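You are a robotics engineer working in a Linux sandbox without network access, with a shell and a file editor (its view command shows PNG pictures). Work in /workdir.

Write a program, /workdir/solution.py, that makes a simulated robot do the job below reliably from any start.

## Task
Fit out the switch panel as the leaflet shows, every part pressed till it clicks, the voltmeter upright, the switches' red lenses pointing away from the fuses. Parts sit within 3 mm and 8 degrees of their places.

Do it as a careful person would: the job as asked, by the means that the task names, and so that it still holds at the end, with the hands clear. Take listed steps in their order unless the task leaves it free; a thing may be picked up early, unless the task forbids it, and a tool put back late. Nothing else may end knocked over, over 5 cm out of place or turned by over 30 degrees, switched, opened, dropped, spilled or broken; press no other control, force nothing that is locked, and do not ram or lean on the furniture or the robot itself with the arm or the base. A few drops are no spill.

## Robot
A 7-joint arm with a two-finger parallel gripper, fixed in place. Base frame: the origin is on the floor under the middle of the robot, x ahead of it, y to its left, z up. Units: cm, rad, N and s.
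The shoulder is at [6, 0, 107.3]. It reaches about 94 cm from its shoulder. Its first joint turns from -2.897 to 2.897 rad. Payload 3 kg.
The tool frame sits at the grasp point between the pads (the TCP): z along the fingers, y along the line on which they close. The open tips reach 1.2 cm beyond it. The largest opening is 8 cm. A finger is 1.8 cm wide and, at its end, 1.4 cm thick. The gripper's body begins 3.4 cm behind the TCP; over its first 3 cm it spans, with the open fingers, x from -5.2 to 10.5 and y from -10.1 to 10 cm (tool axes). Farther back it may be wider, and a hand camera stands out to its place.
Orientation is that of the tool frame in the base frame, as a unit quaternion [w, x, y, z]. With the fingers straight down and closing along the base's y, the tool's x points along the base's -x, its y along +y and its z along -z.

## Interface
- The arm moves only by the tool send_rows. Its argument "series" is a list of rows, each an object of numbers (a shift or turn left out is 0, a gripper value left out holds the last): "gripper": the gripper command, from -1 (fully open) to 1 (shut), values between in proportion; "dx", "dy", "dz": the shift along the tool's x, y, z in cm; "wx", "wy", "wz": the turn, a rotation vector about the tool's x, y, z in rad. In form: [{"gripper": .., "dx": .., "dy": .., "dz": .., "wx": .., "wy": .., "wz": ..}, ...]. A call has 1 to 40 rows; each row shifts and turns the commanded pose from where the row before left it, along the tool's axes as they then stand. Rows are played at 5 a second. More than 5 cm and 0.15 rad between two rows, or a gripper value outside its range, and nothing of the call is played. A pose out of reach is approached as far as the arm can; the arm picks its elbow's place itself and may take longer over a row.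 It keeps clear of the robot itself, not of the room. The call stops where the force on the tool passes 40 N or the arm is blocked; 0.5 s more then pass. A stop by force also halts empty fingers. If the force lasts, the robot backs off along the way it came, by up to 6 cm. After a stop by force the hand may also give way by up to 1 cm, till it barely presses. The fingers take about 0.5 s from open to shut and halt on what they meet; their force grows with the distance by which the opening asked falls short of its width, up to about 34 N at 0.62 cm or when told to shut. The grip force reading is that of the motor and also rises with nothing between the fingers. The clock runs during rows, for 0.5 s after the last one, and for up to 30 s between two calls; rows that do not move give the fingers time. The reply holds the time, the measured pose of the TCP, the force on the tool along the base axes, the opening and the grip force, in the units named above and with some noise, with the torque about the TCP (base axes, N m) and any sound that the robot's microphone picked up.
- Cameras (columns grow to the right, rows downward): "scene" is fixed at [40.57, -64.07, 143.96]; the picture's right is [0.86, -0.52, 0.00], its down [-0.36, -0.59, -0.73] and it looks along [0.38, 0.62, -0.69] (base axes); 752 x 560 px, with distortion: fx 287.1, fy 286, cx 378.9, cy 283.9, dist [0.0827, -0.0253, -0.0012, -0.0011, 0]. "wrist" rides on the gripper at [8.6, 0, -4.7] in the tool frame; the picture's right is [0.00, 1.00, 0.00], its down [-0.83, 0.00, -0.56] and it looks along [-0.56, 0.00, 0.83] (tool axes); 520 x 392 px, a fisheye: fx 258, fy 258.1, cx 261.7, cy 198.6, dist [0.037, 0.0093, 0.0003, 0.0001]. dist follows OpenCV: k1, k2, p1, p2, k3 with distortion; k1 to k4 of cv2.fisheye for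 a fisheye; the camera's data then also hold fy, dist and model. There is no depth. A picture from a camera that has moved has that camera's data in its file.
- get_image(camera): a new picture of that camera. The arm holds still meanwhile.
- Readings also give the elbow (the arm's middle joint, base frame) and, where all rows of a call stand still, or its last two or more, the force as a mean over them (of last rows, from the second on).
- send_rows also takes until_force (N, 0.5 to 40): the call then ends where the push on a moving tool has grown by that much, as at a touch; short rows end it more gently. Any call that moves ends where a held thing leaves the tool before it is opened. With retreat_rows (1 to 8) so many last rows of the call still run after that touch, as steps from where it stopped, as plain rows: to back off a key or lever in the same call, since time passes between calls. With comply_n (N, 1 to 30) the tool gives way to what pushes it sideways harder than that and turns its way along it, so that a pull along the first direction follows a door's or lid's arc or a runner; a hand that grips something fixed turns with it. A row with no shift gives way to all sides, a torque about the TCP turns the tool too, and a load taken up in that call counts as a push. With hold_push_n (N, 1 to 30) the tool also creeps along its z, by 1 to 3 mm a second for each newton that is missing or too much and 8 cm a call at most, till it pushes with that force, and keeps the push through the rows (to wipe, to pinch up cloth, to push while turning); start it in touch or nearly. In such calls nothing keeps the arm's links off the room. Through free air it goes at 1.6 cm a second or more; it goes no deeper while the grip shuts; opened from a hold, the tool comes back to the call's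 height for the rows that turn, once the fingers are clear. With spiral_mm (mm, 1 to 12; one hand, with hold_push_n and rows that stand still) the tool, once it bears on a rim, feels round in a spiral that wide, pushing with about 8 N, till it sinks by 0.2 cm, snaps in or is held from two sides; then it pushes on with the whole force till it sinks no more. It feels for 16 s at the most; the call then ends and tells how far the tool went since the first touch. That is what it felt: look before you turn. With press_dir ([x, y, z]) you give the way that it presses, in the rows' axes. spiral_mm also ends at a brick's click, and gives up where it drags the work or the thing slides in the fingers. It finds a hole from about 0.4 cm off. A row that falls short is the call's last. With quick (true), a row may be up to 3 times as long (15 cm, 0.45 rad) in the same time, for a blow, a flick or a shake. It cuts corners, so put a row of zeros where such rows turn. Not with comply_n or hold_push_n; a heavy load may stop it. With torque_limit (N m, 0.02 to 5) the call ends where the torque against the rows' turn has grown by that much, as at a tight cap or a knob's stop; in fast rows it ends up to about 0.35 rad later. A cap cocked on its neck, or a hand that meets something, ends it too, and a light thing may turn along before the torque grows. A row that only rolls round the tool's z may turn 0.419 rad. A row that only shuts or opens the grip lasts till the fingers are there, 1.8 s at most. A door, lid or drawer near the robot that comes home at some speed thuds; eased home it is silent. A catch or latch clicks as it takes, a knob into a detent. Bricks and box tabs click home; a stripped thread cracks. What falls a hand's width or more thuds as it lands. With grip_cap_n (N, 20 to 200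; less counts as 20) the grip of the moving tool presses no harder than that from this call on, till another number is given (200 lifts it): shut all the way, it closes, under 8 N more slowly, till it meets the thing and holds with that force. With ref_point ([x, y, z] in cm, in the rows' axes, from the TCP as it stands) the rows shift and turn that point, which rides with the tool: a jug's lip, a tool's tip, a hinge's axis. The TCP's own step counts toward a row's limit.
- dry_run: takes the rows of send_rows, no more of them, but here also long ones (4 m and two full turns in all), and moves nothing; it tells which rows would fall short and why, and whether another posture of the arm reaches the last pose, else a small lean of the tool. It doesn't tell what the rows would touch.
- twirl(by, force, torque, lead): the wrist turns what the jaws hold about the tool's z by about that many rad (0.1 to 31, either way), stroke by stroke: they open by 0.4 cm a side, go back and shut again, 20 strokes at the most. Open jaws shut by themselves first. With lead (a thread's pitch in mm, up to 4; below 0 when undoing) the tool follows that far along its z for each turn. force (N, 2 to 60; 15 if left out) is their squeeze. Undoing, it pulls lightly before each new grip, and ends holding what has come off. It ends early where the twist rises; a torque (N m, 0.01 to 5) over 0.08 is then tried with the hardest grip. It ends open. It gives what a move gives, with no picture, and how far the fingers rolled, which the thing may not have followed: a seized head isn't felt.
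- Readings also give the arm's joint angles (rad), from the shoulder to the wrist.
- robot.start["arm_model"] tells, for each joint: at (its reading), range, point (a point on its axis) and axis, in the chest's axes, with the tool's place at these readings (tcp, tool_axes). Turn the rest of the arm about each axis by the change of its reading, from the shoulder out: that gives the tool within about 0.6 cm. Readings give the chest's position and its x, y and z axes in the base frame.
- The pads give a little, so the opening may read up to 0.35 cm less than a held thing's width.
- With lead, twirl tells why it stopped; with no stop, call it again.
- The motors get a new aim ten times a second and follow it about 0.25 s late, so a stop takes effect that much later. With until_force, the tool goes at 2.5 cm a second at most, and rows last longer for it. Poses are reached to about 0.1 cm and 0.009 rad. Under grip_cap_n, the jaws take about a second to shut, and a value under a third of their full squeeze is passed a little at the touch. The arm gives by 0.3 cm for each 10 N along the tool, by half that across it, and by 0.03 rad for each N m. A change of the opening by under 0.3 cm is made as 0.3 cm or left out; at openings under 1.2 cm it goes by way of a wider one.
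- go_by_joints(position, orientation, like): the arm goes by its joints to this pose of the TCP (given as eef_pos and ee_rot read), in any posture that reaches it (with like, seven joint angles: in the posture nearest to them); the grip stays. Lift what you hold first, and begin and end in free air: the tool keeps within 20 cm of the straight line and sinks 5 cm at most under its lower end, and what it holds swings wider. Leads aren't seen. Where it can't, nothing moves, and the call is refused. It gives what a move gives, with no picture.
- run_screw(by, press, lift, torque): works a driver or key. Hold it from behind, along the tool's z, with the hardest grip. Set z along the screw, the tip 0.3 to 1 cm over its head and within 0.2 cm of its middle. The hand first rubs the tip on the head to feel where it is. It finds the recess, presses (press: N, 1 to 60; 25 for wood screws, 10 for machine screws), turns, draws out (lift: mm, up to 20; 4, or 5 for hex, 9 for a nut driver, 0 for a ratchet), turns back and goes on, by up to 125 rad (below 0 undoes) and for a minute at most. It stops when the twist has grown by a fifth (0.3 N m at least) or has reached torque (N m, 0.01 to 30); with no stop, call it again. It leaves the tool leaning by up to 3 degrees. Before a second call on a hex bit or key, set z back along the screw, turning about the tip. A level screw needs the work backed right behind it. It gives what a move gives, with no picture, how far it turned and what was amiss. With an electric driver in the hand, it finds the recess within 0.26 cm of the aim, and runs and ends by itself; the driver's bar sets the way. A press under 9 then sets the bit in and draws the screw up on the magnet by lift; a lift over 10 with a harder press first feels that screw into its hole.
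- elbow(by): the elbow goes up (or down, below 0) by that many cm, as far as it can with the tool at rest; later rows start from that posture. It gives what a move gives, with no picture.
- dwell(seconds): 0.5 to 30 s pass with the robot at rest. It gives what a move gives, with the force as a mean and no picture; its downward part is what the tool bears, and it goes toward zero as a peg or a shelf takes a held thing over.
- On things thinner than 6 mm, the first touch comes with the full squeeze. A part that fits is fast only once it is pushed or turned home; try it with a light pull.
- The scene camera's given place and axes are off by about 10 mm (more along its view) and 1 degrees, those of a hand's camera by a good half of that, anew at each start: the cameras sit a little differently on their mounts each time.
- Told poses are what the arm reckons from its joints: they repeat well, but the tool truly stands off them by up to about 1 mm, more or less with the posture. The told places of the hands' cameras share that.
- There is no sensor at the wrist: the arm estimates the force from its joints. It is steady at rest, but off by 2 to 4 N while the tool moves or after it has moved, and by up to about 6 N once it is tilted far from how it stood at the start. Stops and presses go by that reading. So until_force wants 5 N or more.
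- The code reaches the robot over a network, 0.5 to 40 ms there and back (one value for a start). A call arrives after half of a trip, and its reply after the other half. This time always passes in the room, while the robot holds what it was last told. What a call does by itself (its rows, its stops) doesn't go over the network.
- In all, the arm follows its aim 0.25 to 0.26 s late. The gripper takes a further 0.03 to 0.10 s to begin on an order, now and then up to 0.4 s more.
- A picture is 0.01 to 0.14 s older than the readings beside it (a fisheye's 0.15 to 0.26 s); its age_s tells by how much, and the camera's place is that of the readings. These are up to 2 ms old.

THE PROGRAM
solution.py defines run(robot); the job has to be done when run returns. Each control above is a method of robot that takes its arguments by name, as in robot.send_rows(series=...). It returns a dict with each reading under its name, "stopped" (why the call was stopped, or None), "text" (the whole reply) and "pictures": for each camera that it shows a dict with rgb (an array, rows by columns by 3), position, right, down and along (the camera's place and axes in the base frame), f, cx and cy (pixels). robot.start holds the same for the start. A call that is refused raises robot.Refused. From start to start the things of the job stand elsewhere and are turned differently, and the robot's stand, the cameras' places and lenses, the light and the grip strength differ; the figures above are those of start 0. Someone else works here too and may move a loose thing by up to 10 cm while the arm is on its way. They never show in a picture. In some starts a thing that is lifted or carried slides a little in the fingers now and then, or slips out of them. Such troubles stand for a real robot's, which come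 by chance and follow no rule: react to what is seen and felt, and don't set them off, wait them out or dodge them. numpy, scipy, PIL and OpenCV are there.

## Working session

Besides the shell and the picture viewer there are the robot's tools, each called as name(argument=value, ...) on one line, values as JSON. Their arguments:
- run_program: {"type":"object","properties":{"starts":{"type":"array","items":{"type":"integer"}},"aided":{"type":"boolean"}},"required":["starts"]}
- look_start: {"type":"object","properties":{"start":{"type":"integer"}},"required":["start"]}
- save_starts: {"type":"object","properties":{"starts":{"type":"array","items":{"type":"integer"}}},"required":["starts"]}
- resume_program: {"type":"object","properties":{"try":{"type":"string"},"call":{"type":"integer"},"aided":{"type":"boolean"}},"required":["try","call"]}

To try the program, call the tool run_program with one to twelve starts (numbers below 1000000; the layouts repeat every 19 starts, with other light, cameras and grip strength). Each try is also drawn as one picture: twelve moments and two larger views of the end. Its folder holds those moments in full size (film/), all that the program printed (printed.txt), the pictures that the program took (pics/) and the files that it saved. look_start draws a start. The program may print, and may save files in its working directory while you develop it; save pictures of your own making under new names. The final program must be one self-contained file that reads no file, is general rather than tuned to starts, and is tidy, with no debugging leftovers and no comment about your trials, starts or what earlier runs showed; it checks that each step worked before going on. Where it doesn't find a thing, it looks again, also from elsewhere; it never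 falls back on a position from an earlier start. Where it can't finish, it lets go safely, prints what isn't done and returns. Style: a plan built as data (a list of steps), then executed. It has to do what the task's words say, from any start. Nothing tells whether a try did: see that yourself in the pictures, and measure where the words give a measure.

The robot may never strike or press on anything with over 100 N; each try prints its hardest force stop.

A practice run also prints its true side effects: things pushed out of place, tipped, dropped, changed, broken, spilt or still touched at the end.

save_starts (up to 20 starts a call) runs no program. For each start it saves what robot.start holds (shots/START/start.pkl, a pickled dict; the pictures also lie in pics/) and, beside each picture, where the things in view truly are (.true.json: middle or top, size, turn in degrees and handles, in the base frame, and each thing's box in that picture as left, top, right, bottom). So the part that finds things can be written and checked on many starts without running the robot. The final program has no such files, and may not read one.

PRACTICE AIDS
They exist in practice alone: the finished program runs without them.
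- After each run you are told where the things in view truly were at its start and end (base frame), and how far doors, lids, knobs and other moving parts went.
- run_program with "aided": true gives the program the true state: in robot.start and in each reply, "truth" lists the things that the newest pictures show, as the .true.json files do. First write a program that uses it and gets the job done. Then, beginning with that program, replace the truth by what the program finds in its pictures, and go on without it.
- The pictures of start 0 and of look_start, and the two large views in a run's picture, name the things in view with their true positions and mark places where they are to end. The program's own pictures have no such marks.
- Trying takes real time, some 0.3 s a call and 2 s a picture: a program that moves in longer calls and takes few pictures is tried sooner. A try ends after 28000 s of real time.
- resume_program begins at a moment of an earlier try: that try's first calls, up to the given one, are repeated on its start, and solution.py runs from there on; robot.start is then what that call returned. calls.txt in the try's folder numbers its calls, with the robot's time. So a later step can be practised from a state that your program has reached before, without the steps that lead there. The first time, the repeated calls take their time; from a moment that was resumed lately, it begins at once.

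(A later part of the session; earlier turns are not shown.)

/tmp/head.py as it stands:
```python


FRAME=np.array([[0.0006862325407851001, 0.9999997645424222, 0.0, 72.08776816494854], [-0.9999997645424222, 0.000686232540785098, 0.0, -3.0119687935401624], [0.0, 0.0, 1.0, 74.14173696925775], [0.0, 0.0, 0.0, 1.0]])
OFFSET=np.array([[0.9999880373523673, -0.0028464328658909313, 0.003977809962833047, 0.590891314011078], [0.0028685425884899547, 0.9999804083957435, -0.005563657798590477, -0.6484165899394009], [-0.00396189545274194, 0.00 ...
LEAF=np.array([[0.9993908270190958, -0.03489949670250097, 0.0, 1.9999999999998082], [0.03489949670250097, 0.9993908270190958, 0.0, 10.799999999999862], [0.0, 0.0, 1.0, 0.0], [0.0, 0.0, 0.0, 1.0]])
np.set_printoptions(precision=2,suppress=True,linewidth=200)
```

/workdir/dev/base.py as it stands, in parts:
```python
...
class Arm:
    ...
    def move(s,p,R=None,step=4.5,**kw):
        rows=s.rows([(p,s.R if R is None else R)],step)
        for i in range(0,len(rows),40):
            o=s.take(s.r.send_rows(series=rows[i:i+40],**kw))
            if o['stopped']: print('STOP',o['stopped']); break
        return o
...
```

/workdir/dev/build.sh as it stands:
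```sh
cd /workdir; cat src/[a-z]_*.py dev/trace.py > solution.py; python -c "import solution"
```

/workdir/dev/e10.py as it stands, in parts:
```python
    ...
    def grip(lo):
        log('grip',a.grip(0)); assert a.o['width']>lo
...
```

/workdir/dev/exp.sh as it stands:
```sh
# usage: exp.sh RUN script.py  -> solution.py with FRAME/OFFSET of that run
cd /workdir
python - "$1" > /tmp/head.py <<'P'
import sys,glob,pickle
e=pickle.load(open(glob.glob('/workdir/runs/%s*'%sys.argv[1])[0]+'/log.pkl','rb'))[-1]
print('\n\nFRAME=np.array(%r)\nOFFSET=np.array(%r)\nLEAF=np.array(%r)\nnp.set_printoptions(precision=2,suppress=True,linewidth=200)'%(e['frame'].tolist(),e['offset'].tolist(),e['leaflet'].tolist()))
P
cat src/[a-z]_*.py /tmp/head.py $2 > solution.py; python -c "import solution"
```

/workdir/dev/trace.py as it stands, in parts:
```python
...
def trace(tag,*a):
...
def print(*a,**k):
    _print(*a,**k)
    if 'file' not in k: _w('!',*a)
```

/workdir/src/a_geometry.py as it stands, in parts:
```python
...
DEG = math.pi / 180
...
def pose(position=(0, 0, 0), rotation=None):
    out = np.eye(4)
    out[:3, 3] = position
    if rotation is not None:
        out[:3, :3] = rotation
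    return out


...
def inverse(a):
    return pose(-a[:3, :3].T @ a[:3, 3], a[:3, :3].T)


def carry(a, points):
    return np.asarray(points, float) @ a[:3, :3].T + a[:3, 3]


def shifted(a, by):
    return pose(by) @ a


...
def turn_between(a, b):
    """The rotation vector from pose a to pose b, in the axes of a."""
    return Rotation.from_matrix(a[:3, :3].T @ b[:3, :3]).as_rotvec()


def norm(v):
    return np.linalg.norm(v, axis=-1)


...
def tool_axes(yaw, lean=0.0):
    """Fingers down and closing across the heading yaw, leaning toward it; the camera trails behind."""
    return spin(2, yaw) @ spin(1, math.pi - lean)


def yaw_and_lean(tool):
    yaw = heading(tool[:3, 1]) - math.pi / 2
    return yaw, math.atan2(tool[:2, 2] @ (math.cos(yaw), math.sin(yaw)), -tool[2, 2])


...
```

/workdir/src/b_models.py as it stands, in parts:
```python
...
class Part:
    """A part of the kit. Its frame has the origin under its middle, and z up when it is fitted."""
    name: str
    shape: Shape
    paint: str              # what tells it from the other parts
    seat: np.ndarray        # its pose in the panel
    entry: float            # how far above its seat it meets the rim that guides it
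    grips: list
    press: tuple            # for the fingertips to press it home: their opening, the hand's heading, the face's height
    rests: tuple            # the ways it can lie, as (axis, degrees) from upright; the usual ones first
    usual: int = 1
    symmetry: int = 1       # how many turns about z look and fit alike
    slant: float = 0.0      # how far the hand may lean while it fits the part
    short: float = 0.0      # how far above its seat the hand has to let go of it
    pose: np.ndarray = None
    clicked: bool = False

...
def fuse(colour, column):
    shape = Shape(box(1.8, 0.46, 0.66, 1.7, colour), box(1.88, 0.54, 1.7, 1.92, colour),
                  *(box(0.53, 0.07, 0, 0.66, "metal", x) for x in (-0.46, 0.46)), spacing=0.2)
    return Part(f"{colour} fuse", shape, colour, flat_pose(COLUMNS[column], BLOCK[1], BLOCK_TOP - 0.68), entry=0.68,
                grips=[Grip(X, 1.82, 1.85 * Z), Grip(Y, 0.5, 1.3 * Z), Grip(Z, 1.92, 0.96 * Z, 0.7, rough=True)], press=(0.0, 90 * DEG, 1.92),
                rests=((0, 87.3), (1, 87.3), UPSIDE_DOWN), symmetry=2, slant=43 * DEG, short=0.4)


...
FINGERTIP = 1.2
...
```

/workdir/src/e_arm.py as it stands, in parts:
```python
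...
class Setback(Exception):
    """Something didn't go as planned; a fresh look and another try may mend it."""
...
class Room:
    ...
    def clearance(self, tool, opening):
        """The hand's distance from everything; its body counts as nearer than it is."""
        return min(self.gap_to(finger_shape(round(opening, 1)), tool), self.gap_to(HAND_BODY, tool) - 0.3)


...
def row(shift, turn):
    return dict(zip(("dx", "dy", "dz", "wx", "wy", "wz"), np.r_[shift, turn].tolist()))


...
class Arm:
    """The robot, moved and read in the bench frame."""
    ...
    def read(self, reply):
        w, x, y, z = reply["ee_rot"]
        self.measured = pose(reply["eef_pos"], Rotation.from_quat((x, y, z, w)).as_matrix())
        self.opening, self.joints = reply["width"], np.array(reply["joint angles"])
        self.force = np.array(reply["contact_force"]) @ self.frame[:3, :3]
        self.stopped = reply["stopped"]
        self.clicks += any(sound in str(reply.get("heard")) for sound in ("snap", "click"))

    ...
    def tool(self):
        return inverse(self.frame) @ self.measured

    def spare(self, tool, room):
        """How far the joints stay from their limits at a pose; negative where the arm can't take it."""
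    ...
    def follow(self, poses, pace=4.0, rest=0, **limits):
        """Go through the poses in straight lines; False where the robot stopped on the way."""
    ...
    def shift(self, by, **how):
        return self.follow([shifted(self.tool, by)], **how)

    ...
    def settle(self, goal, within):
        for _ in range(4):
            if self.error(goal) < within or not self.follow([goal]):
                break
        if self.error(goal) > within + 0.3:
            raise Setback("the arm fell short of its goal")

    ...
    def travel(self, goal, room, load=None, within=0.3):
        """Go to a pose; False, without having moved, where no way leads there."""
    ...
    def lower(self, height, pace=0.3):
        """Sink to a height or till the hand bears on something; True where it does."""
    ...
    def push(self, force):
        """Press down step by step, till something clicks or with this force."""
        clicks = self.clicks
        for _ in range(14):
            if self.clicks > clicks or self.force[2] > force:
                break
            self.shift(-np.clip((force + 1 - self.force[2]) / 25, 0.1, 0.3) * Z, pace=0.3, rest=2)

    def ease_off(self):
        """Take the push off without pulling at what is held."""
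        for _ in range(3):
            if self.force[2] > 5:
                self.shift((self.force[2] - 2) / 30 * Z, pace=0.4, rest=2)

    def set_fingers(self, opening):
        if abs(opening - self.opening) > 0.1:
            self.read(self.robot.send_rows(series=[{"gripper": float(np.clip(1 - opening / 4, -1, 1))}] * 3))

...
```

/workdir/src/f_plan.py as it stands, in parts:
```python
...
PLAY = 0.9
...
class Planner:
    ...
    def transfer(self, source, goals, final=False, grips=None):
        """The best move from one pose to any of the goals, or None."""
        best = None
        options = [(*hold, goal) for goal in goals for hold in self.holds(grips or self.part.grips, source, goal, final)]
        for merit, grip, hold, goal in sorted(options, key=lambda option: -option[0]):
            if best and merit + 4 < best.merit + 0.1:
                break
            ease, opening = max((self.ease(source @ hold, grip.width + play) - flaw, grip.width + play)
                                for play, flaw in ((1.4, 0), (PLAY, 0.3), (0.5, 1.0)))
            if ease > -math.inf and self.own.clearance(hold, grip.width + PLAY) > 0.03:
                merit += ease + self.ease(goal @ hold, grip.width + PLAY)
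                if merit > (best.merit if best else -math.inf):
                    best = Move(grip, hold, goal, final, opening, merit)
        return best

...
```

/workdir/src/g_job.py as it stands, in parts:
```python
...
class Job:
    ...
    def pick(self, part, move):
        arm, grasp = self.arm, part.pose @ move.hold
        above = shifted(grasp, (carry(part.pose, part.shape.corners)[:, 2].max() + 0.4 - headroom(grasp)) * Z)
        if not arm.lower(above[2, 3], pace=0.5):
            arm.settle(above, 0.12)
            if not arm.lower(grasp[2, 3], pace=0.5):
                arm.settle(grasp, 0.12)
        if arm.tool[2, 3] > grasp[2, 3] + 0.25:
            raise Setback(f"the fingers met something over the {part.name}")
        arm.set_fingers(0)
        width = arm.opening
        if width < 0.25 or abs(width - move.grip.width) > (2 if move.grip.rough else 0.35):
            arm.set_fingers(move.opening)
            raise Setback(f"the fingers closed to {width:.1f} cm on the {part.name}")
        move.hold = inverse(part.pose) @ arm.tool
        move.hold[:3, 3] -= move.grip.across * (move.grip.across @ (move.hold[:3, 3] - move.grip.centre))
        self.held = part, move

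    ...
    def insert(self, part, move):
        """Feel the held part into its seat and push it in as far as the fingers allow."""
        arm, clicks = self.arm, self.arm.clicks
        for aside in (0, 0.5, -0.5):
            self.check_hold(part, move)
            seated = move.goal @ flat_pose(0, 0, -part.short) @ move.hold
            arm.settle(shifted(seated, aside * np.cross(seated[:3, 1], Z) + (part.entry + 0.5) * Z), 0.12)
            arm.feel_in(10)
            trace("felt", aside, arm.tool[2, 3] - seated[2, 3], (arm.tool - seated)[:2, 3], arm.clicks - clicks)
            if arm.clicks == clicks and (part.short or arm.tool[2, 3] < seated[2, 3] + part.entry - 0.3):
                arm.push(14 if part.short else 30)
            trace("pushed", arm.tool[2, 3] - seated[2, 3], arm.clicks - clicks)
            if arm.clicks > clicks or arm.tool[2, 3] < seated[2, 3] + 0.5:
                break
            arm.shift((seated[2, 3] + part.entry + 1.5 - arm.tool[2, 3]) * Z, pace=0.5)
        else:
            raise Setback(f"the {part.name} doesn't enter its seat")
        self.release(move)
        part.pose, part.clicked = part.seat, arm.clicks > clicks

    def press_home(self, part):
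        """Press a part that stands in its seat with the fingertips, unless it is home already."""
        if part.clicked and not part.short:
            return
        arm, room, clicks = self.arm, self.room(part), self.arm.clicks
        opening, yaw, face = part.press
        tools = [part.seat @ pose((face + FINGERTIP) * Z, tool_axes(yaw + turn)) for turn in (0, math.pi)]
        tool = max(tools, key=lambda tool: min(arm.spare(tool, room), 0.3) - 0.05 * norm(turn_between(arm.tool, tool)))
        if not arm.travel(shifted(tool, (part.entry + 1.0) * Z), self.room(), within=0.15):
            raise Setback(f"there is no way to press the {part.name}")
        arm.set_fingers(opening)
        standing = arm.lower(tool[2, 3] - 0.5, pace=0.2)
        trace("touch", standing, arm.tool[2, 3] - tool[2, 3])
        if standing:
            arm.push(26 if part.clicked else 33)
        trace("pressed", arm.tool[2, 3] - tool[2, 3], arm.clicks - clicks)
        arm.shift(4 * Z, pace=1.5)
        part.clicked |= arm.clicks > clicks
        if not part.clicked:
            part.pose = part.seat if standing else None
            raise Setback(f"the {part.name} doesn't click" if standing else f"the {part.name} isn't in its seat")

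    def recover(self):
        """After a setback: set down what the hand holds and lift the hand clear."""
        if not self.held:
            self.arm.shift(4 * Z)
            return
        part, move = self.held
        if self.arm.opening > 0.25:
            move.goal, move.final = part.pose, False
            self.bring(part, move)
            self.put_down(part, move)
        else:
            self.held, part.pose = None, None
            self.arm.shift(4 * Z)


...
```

View /tmp/m.png

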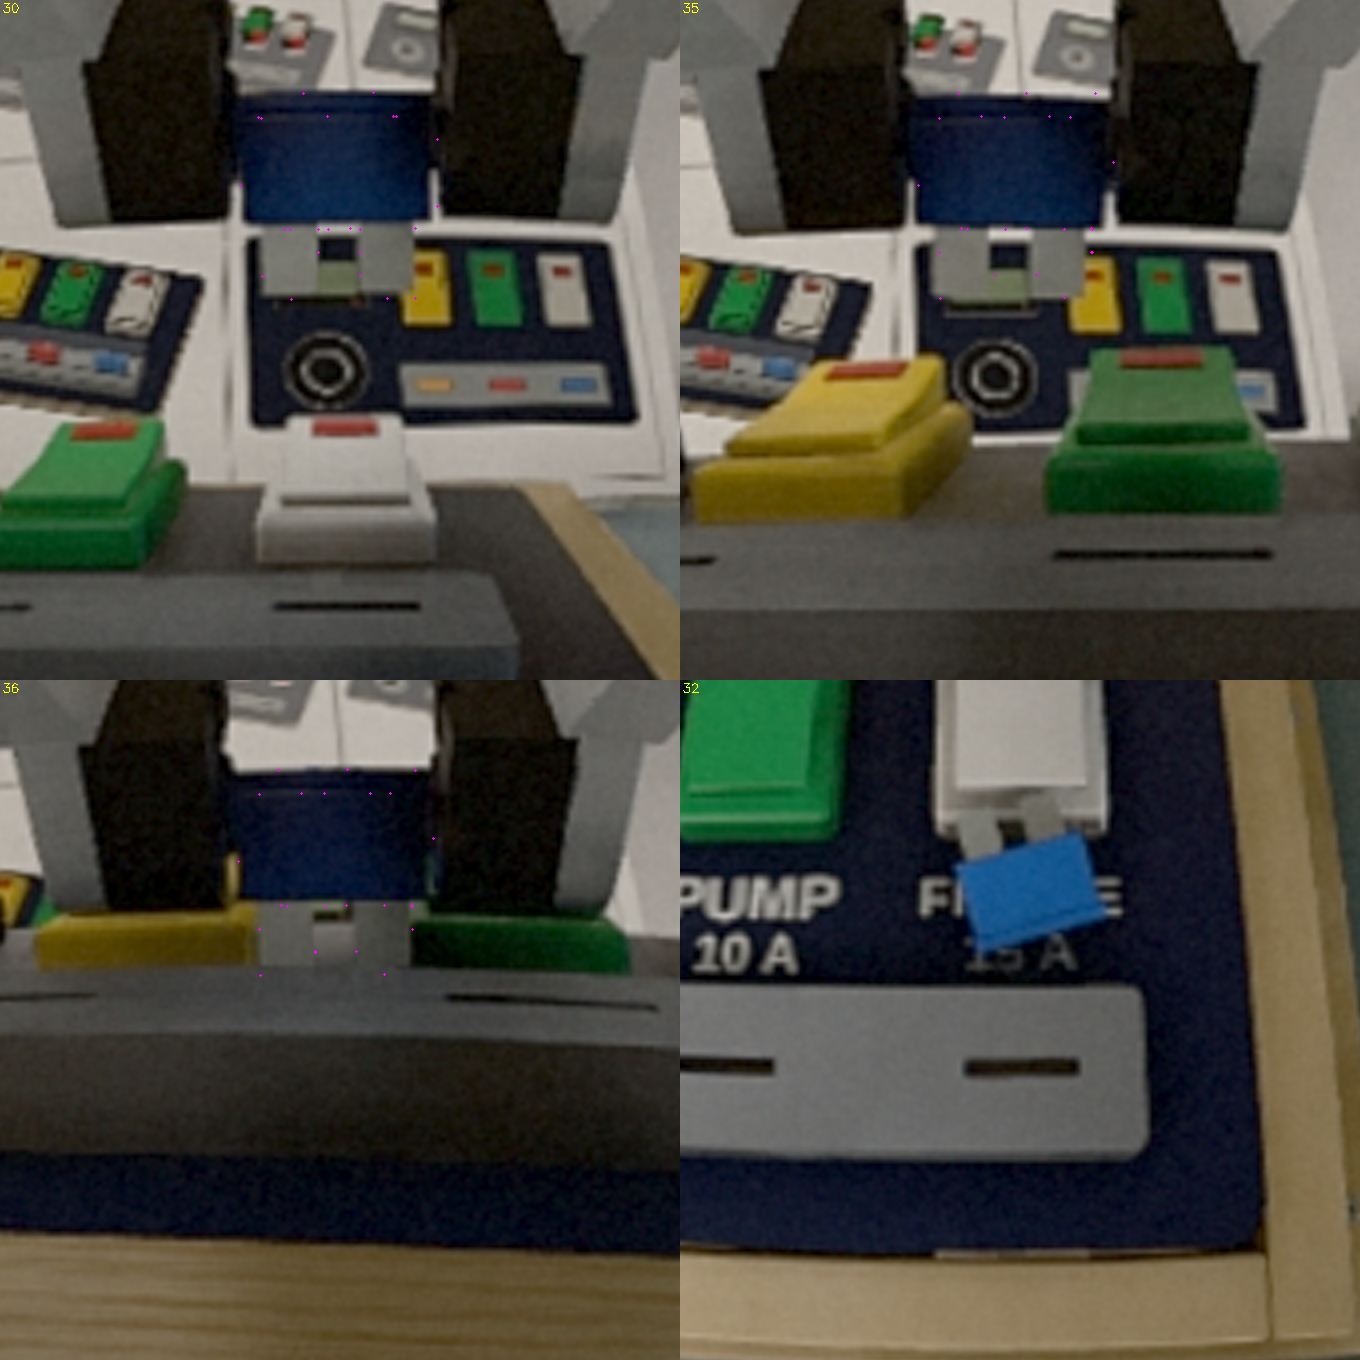

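```bash
cd /workdir; cat > dev/x3.py <<'E'
def tr(robot,arm,tag,name='blue blade'):
    o=robot.get_image(camera='wrist')
    t=[t for t in o['truth'] if name in t['name']]
    print(tag,arm.tool[:3,3],arm.force,t and (carry(inverse(FRAME),t[0]['centre']),t[0]['tilt']),(arm.stopped or '')[:30],arm.clicks)
def run(robot):
    arm=Arm(robot); arm.frame=FRAME
    T=arm.tool.copy(); tr(robot,arm,'start')
    for du,dv in ((0,0),(0.1,0),(0.1,-0.1),(0.1,-0.2),(0,-0.2),(0.1,-0.3),(0.2,-0.15)):
        arm.settle(shifted(T,(du,dv,0)),0.04)
        p0=arm.tool[:3,3]-T[:3,3]
        arm.shift(-0.95*Z,pace=0.1,until_force=5)
        print(du,dv,p0,end=' '); tr(robot,arm,'down')
        arm.shift((T[2,3]-arm.tool[2,3])*Z,pace=0.3)
    arm.settle(T,0.04); tr(robot,arm,'back')
    o=robot.send_rows(series=[{"dz": 0.0}] * 3, hold_push_n=10, spiral_mm=6,press_dir=(-arm.tool[2, :3]).tolist()); arm.read(o); print(o['text'][:400]); tr(robot,arm,'spiral')
E
sh dev/exp.sh 028 dev/x3.py
```

```text
(no output)
```

resume_program(try="028_start1", call=305, aided=true)

```text
start 1: the program ran to its end; ended at 453 s after 45 calls; force stops 0; side effects: blade fuse blue is still touched; picture: runs/029_start1/film.png
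truly, at the start (base frame, cm): battery voltmeter middle [29.6, 34.7, 75.4], turned 74.0 degrees; round charger middle [56.1, 48.0, 75.7], turned -14.0 degrees; yellow rocker switch middle [73.0, 19.9, 75.2], turned -106.0 degrees; green rocker switch middle [81.9, 21.4, 75.2], turned -144.0 degrees; white rocker switch middle [66.7, 3.2, 75.2], turned -65.0 degrees; orange blade fuse middle [49.0, 48.7, 74.3], turned -101.0 degrees; red blade fuse middle [43.3, 49.8, 74.3], turned -114.0 degrees; blue blade fuse middle [68.5, 37.7, 74.3], turned 144.0 degrees; clear fuse cover middle [56.2, 14.1, 75.2], turned -41.0 degrees; black dust cap middle [34.9, 46.1, 75.0], turned 25.0 degrees; switch panel fascia middle [56.6, 31.1, 78.2], turned -45.0 degrees
truly, at the end (base frame, cm): battery voltmeter middle [54.0, 37.5, 77.7], turned -45.0 degrees; round charger middle [50.3, 33.8, 77.5], turned -44.0 degrees; yellow rocker switch middle [57.7, 33.3, 77.9], turned -45.0 degrees; green rocker switch middle [60.6, 30.5, 77.9], turned -45.0 degrees; white rocker switch middle [63.4, 27.7, 77.9], turned -45.0 degrees; orange blade fuse middle [49.0, 48.7, 74.3], turned -101.0 degrees; red blade fuse middle [43.3, 49.8, 74.3], turned -114.0 degrees; blue blade fuse middle [59.3, 23.5, 79.8], turned 134.0 degrees; clear fuse cover middle [56.2, 14.1, 75.2], turned -41.0 degrees; black dust cap middle [34.9, 46.1, 75.0], turned 25.0 degrees; switch panel fascia middle [56.6, 31.1, 78.2], turned -45.0 degrees; walnut wedge middle [83.6, 2.3, 75.1], turned 45.0 degrees; leaflet middle [74.7, 52.9, 87.3], turned -38.0 degrees; walnut wedge middle [89.9, 8.6, 75.1], turned 45.0 degrees; black divider middle [90.9, 1.1, 77.6], turned 45.0 degrees; birch side panel middle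 [94.8, -2.8, 79.5], turned 45.0 degrees
start [ 7.21 -4.68  7.5 ] [ 1.6 -0.3 -1.8] (array([ 7.05, -3.24,  6.6 ]), 1)  0
0 0 [0. 0. 0.] down [ 7.22 -4.74  6.93] [0.92 0.07 1.1 ] (array([ 7.05, -3.24,  6.1 ]), 1) stopped in row 10: the force o 0
0.1 0 [ 0.18 -0.01  0.04] down [ 7.36 -4.61  6.93] [ 1.91  0.36 -0.5 ] (array([ 7.26, -3.17,  6.1 ]), 1) stopped in row 8: the force on 0
0.1 -0.1 [ 0.06 -0.09  0.04] down [ 7.36 -4.79  6.92] [2.4  0.85 1.6 ] (array([ 7.26, -3.31,  6.  ]), 2) stopped in row 9: the force on 0
0.1 -0.2 [ 0.08 -0.2   0.  ] down [ 7.33 -4.89  6.89] [0.92 1.34 0.8 ] (array([ 7.19, -3.38,  6.  ]), 1) stopped in row 10: the force o 0
0 -0.2 [-0.01 -0.22  0.02] down [ 7.23 -4.86  6.94] [1.55 2.26 1.4 ] (array([ 7.12, -3.31,  6.1 ]), 0) stopped in row 9: the force on 0
0.1 -0.3 [ 0.09 -0.3   0.03] down [ 7.29 -4.94  6.95] [1.13 0.99 0.9 ] (array([ 7.19, -3.38,  6.1 ]), 4) stopped in row 8: the force on 0
0.2 -0.15 [ 0.21 -0.17 -0.02] down [ 7.44 -4.89  6.96] [ 0.99 -0.99  1.1 ] (array([ 7.33, -3.38,  6.1 ]), 3) stopped in row 9: the force on 0
back [ 7.22 -4.7   7.51] [ 1.34  0.64 -1.5 ] (array([ 7.12, -3.17,  6.6 ]), 3)  0
time: 453.3
eef_pos: [58.24, 22.4, 80.52]
ee_rot: [0.303, -0.346, 0.879, 0.123]
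contact_force: [0.1, 0.7, 0.5]
mean force: [1.1, -1.37, 6.84]
moment: [0.08, 0.2, 0.11]
width: 1.79
gripper_force: 37.0
joint angles: [-0.162, 0.663, 0.443, 2.41, -0.258, -0.45, -0.367]
elbow: [31.6, -0.57, 127.59]
joints allow a turn about the tool's z of: [3.665, -4.014]
the tool went since the first touch: [-0.15, -
spiral [ 7.29 -4.98  6.52] [-0.42  0.57  0.5 ] (array([ 7.26, -3.45,  5.8 ]), 4) stopped in row 3: it sank and  0
```

```bash
cd /workdir; cat > dev/x3.py <<'E'
def tr(robot,arm,tag,name='blue blade'):
    o=robot.get_image(camera='wrist')
    t=[t for t in o['truth'] if name in t['name']]
    print(tag,arm.tool[:3,3],arm.force.round(1),t and (carry(inverse(FRAME),t[0]['centre']),t[0]['tilt']),(arm.stopped or '')[:30],arm.clicks)
def run(robot):
    arm=Arm(robot); arm.frame=FRAME
    T=arm.tool.copy(); tr(robot,arm,'in')
    for k in range(2): arm.shift(0.1*Z,rest=2); tr(robot,arm,'up')
    for ax in (X,Y):
        for d in (0.1,0.1,-0.1,-0.1,-0.1,-0.1,-0.1,0.1,0.1,0.1):
            arm.read(robot.send_rows(series=[row(d*ax@arm.tool[:3,:3],0*X)]+[{'dz':0.0}]*2)); tr(robot,arm,'%s %.1f'%(ax[:2],d))
E
sh dev/exp.sh 028 dev/x3.py; tail -4 runs/029_start1/calls.txt
```

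```text
347 440.9 s send_rows
348 440.9 s get_image
349 453.3 s send_rows
350 453.3 s get_image
```

resume_program(try="029_start1", call=350, aided=true)

```text
start 1: the program ran to its end; ended at 478 s after 45 calls; force stops 0; side effects: blade fuse blue is still touched; picture: runs/030_start1/film.png
truly, at the start (base frame, cm): battery voltmeter middle [29.6, 34.7, 75.4], turned 74.0 degrees; round charger middle [56.1, 48.0, 75.7], turned -14.0 degrees; yellow rocker switch middle [73.0, 19.9, 75.2], turned -106.0 degrees; green rocker switch middle [81.9, 21.4, 75.2], turned -144.0 degrees; white rocker switch middle [66.7, 3.2, 75.2], turned -65.0 degrees; orange blade fuse middle [49.0, 48.7, 74.3], turned -101.0 degrees; red blade fuse middle [43.3, 49.8, 74.3], turned -114.0 degrees; blue blade fuse middle [68.5, 37.7, 74.3], turned 144.0 degrees; clear fuse cover middle [56.2, 14.1, 75.2], turned -41.0 degrees; black dust cap middle [34.9, 46.1, 75.0], turned 25.0 degrees; switch panel fascia middle [56.6, 31.1, 78.2], turned -45.0 degrees
truly, at the end (base frame, cm): battery voltmeter middle [54.0, 37.5, 77.7], turned -45.0 degrees; round charger middle [50.3, 33.8, 77.5], turned -44.0 degrees; yellow rocker switch middle [57.7, 33.4, 77.9], turned -45.0 degrees; green rocker switch middle [60.6, 30.5, 77.9], turned -45.0 degrees; white rocker switch middle [63.4, 27.7, 77.9], turned -45.0 degrees; orange blade fuse middle [49.0, 48.7, 74.3], turned -101.0 degrees; red blade fuse middle [43.3, 49.8, 74.3], turned -114.0 degrees; blue blade fuse middle [59.3, 23.5, 80.0], turned 134.0 degrees; clear fuse cover middle [56.2, 14.1, 75.2], turned -41.0 degrees; black dust cap middle [34.9, 46.1, 75.0], turned 25.0 degrees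; switch panel fascia middle [56.6, 31.1, 78.2], turned -45.0 degrees; walnut wedge middle [83.6, 2.3, 75.1], turned 45.0 degrees; leaflet middle [74.7, 52.9, 87.3], turned -38.0 degrees; walnut wedge middle [89.9, 8.6, 75.1], turned 45.0 degrees; black divider middle [90.9, 1.1, 77.6], turned 45.0 degrees; birch side panel middle [94.8, -2.8, 79.5], turned 45.0 degrees
in [ 7.3  -4.98  6.55] [-0.2  0.6  0.5] (array([ 7.26, -3.45,  5.8 ]), 4)  0
up [ 7.3  -4.98  6.56] [ 0.2  1.6 -0.6] (array([ 7.26, -3.45,  5.8 ]), 4)  0
up [ 7.31 -4.96  6.62] [-0.   0.8 -2.2] (array([ 7.26, -3.45,  5.9 ]), 4)  0
[1. 0.] 0.1 [ 7.33 -4.96  6.62] [-2.4  0.3 -1.6] (array([ 7.26, -3.45,  5.9 ]), 4)  0
[1. 0.] 0.1 [ 7.33 -4.96  6.63] [-4.2 -0.2 -1.2] (array([ 7.26, -3.45,  5.9 ]), 4)  0
[1. 0.] -0.1 [ 7.33 -4.96  6.63] [-2.9  0.4 -1.7] (array([ 7.26, -3.45,  5.9 ]), 4)  0
[1. 0.] -0.1 [ 7.32 -4.95  6.63] [-0.8  0.9 -1.8] (array([ 7.26, -3.45,  5.9 ]), 4)  0
[1. 0.] -0.1 [ 7.25 -4.92  6.77] [1.1 0.4 0.5] (array([ 7.19, -3.38,  6.  ]), 4)  0
[1. 0.] -0.1 [ 7.21 -4.92  6.76] [2.9 1.2 0.7] (array([ 7.12, -3.45,  6.  ]), 4)  0
[1. 0.] -0.1 [ 7.14 -4.95  6.79] [4.5 0.3 0.9] (array([ 7.05, -3.38,  6.  ]), 4)  0
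[1. 0.] 0.1 [ 7.14 -4.95  6.79] [2.2 0.2 0.9] (array([ 7.05, -3.38,  6.  ]), 4)  0
[1. 0.] 0.1 [ 7.18 -4.95  6.78] [ 0.5 -0.2  0.7] (array([ 7.12, -3.45,  6.  ]), 4)  0
[1. 0.] 0.1 [ 7.21 -4.92  6.76] [-0.2 -0.2  0.8] (array([ 7.12, -3.45,  6.  ]), 4)  0
[0. 1.] 0.1 [ 7.22 -4.91  6.76] [-0.1 -2.4  1.3] (array([ 7.19, -3.38,  6.  ]), 4)  0
[0. 1.] 0.1 [ 7.23 -4.9   6.76] [-0.7 -5.5  1.9] (array([ 7.19, -3.38,  6.  ]), 4)  0
[0. 1.] -0.1 [ 7.23 -4.9   6.76] [-0.8 -3.5  1.8] (array([ 7.19, -3.38,  6.  ]), 4)  0
[0. 1.] -0.1 [ 7.23 -4.91  6.76] [-0.5 -0.4  1. ] (array([ 7.19, -3.38,  6.  ]), 4)  0
[0. 1.] -0.1 [ 7.27 -4.98  6.74] [-0.7  2.1  1. ] (array([ 7.19, -3.52,  6.  ]), 4)  0
[0. 1.] -0.1 [ 7.27 -5.03  6.75] [1.  3.1 1.4] (array([ 7.19, -3.52,  6.  ]), 4)  0
[0. 1.] -0.1 [ 7.27 -5.05  6.74] [1.3 5.8 0.8] (array([ 7.19, -3.52,  6.  ]), 4)  0
[0. 1.] 0.1 [ 7.27 -5.04  6.75] [1.2 3.9 1.3] (array([ 7.19, -3.52,  6.  ]), 4)  0
[0. 1.] 0.1 [ 7.27 -5.03  6.74] [1.2 1.5 1.4] (array([ 7.19, -3.52,  6.  ]), 4)  0
[0. 1.] 0.1 [ 7.3  -4.97  6.74] [-0.1  0.1  1.4] (array([ 7.26, -3.45,  6.  ]), 4)  0
```

```bash
cd /workdir; cat > dev/x3.py <<'E'
def tr(robot,arm,tag,name='blue blade'):
    o=robot.get_image(camera='wrist')
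    t=[t for t in o['truth'] if name in t['name']]
    print(tag,arm.tool[:3,3],np.array(yaw_and_lean(arm.tool))/DEG,arm.force.round(1),t and (carry(inverse(FRAME),t[0]['centre']),t[0]['tilt']),(arm.stopped or '')[:200],arm.clicks)
def run(robot):
    arm=Arm(robot); arm.frame=FRAME
    o=robot.send_rows(series=[{"dz": 0.0}] * 3, hold_push_n=10, spiral_mm=6,press_dir=(-arm.tool[2, :3]).tolist()); arm.read(o); print(o['text'][330:]); tr(robot,arm,'spiral')
    arm.set_fingers(2.8); tr(robot,arm,'open'); arm.shift(4*Z); tr(robot,arm,'up')
    arm.follow([pose((7.2,-3.4,10),tool_axes(0))]); tr(robot,arm,'side')
E
sh dev/exp.sh 028 dev/x3.py
```

```text
(no output)
```

resume_program(try="028_start1", call=305, aided=true)

```text
start 1: the program ran to its end; ended at 426 s after 8 calls; force stops 0; side effects: none; picture: runs/031_start1/film.png
truly, at the start (base frame, cm): battery voltmeter middle [29.6, 34.7, 75.4], turned 74.0 degrees; round charger middle [56.1, 48.0, 75.7], turned -14.0 degrees; yellow rocker switch middle [73.0, 19.9, 75.2], turned -106.0 degrees; green rocker switch middle [81.9, 21.4, 75.2], turned -144.0 degrees; white rocker switch middle [66.7, 3.2, 75.2], turned -65.0 degrees; orange blade fuse middle [49.0, 48.7, 74.3], turned -101.0 degrees; red blade fuse middle [43.3, 49.8, 74.3], turned -114.0 degrees; blue blade fuse middle [68.5, 37.7, 74.3], turned 144.0 degrees; clear fuse cover middle [56.2, 14.1, 75.2], turned -41.0 degrees; black dust cap middle [34.9, 46.1, 75.0], turned 25.0 degrees; switch panel fascia middle [56.6, 31.1, 78.2], turned -45.0 degrees
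truly, at the end (base frame, cm): battery voltmeter middle [54.0, 37.5, 77.7], turned -45.0 degrees; round charger middle [50.3, 33.9, 77.5], turned -44.0 degrees; yellow rocker switch middle [57.8, 33.4, 77.9], turned -45.0 degrees; green rocker switch middle [60.6, 30.5, 77.9], turned -45.0 degrees; white rocker switch middle [63.4, 27.7, 77.9], turned -45.0 degrees; orange blade fuse middle [49.0, 48.7, 74.3], turned -101.0 degrees; red blade fuse middle [43.3, 49.8, 74.3], turned -114.0 degrees; blue blade fuse middle [59.3, 23.5, 79.8], turned 135.0 degrees; clear fuse cover middle [56.2, 14.1, 75.2], turned -41.0 degrees; black dust cap middle [34.9, 46.1, 75.0], turned 25.0 degrees; switch panel fascia middle [56.6, 31.1, 78.2], turned -45.0 degrees; leaflet middle [74.7, 52.9, 87.3], turned -38.0 degrees; walnut wedge middle [83.6, 2.3, 75.1], turned 45.0 degrees; walnut wedge middle [89.9, 8.6, 75.1], turned 45.0 degrees; black divider middle [90.9, 1.1, 77.6], turned 45.0 degrees; birch side panel middle [94.8, -2.8, 79.5], turned 45.0 degrees
ool's z of: [3.84, -4.014]
the tool went since the first touch: [0.19, 0.01, -0.43]
chest position: [-0.01, -0.01, 107.29]
chest axes: [[1.0, 0.0, 0.0001], [0.0, 1.0, 0.0], [-0.0001, 0.0, 1.0]]
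spiral [ 7.38 -4.55  6.48] [-269.65   38.06] [-0.5  2.2  6.5] (array([ 7.19, -3.24,  5.8 ]), 9)  0
open [ 7.37 -4.55  6.49] [-269.67   38.16] [ 0.5  0.1 -1.2] (array([ 7.26, -3.45,  5.8 ]), 3)  0
up [ 7.39 -4.73 10.08] [-269.76   37.61] [ 1.6  1.1 -1.6] (array([ 7.26, -3.45,  5.8 ]), 3)  0
side [ 7.14 -3.44 10.01] [ 0.03 -0.27] [-0.8  0.1 -0.1] (array([ 7.26, -3.45,  5.8 ]), 3)  0
```

```bash
cd /workdir; python - <<'E'
p='src/b_models.py'; s=open(p).read()
s=s.replace("press=(0.0, 90 * DEG, 1.92),","press=(2.2, 0, 1.0),")
s=s.replace("# for the fingertips to press it home: their opening, the hand's heading, the face's height","# to press it home: the fingers' opening, the hand's heading, the fingertips' height")
open(p,'w').write(s)
p='src/f_plan.py'; s=open(p).read()
s=s.replace('''            if ease > -math.inf and self.own.clearance(hold, grip.width + PLAY) > 0.03:
''','''            if (ease > -math.inf and self.own.clearance(hold, grip.width + PLAY) > 0.03
                    and self.room.clearance(source @ hold, grip.width * 0.6) > 0.1):
''')
open(p,'w').write(s)
p='src/g_job.py'; s=open(p).read()
s=s.replace("if width < 0.25 or abs(width - move.grip.width) > (2 if move.grip.rough else 0.35):","if not max(0.25, move.grip.width - (2 if move.grip.rough else 0.35)) < width < move.grip.width + 0.35:")
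s=s.replace('''            if arm.clicks == clicks and (part.short or arm.tool[2, 3] < seated[2, 3] + part.entry - 0.3):
                arm.push(14 if part.short else 30)
''','''            if arm.clicks == clicks and not part.short and arm.tool[2, 3] < seated[2, 3] + part.entry - 0.3:
                arm.push(30)
''')
i=s.index("    def press_home("); j=s.index("    def recover(")
s=s[:i]+'''    def press_home(self, part):
        """Press a part that stands in its seat till it clicks: with the fingertips, or in the grip if it would topple."""
        if part.clicked:
            return
        arm, room, clicks = self.arm, self.room(part), self.arm.clicks
        opening, yaw, height = part.press
        tools = [part.seat @ pose((height + FINGERTIP) * Z, tool_axes(yaw + turn)) for turn in (0, math.pi)]
        tools.sort(key=lambda tool: 0.05 * norm(turn_between(arm.tool, tool)) - min(arm.spare(tool, room), 0.3))
        tool = next((tool for tool in tools if arm.travel(shifted(tool, (part.entry + 2) * Z), self.room(), within=0.12)), None)
        if tool is None:
            raise Setback(f"there is no way to press the {part.name}")
        arm.set_fingers(opening)
        standing = arm.lower(tool[2, 3] + (part.short or -0.5), pace=0.25)
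        if part.short:
            arm.set_fingers(0)
            standing = not standing and 0.25 < arm.opening < 0.8
        trace("touch", standing, (arm.tool - tool)[:3, 3], arm.opening)
        if standing:
            arm.push(33)
        trace("pressed", (arm.tool - tool)[:3, 3], arm.clicks - clicks)
        arm.ease_off()
        arm.set_fingers(opening)
        arm.shift(4 * Z, pace=1.5)
        part.clicked = arm.clicks > clicks
        if not part.clicked:
            part.pose = part.seat if standing else None
            raise Setback(f"the {part.name} doesn't click" if standing else f"the {part.name} isn't in its seat")

'''+s[j:]
open(p,'w').write(s)
E
sh dev/build.sh
```

```text
(no output)
```

run_program(starts=[1], aided=true)

```text
start 1: the program ran to its end; ended at 708 s after 510 calls; force stops 0; side effects: none; picture: runs/032_start1/film.png
truly, at the start (base frame, cm): battery voltmeter middle [29.6, 34.7, 75.4], turned 74.0 degrees; round charger middle [56.1, 48.0, 75.7], turned -14.0 degrees; yellow rocker switch middle [73.0, 19.9, 75.2], turned -106.0 degrees; green rocker switch middle [81.9, 21.4, 75.2], turned -144.0 degrees; white rocker switch middle [66.7, 3.2, 75.2], turned -65.0 degrees; orange blade fuse middle [49.0, 48.7, 74.3], turned -101.0 degrees; red blade fuse middle [43.3, 49.8, 74.3], turned -114.0 degrees; blue blade fuse middle [68.5, 37.7, 74.3], turned 144.0 degrees; clear fuse cover middle [56.2, 14.1, 75.2], turned -41.0 degrees; black dust cap middle [34.9, 46.1, 75.0], turned 25.0 degrees; switch panel fascia middle [56.6, 31.1, 78.2], turned -45.0 degrees
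truly, at the end (base frame, cm): battery voltmeter middle [54.0, 37.6, 77.7], turned -45.0 degrees; yellow rocker switch middle [57.7, 33.4, 77.9], turned -44.0 degrees; green rocker switch middle [60.5, 30.6, 77.9], turned -45.0 degrees; white rocker switch middle [63.4, 27.8, 77.9], turned -45.0 degrees; orange blade fuse middle [53.6, 29.3, 79.4], turned 135.0 degrees; red blade fuse middle [56.4, 26.5, 79.4], turned 135.0 degrees; blue blade fuse middle [59.3, 23.7, 79.4], turned 135.0 degrees; clear fuse cover middle [56.4, 26.5, 79.6], turned -45.0 degrees; black dust cap middle [50.3, 33.9, 79.4], turned 23.0 degrees; switch panel fascia middle [56.6, 31.2, 78.2], turned -45.0 degrees; leaflet middle [74.7, 52.9, 87.3], turned -38.0 degrees; swivel spout middle [22.1, 46.8, 79.3], turned -45.0 degrees; walnut wedge middle [83.6, 2.3, 75.1], turned 45.0 degrees; walnut wedge middle [89.9, 8.6, 75.1], turned 45.0 degrees
The panel is fitted out.
unfitted [] calls 510 cpu 72
```

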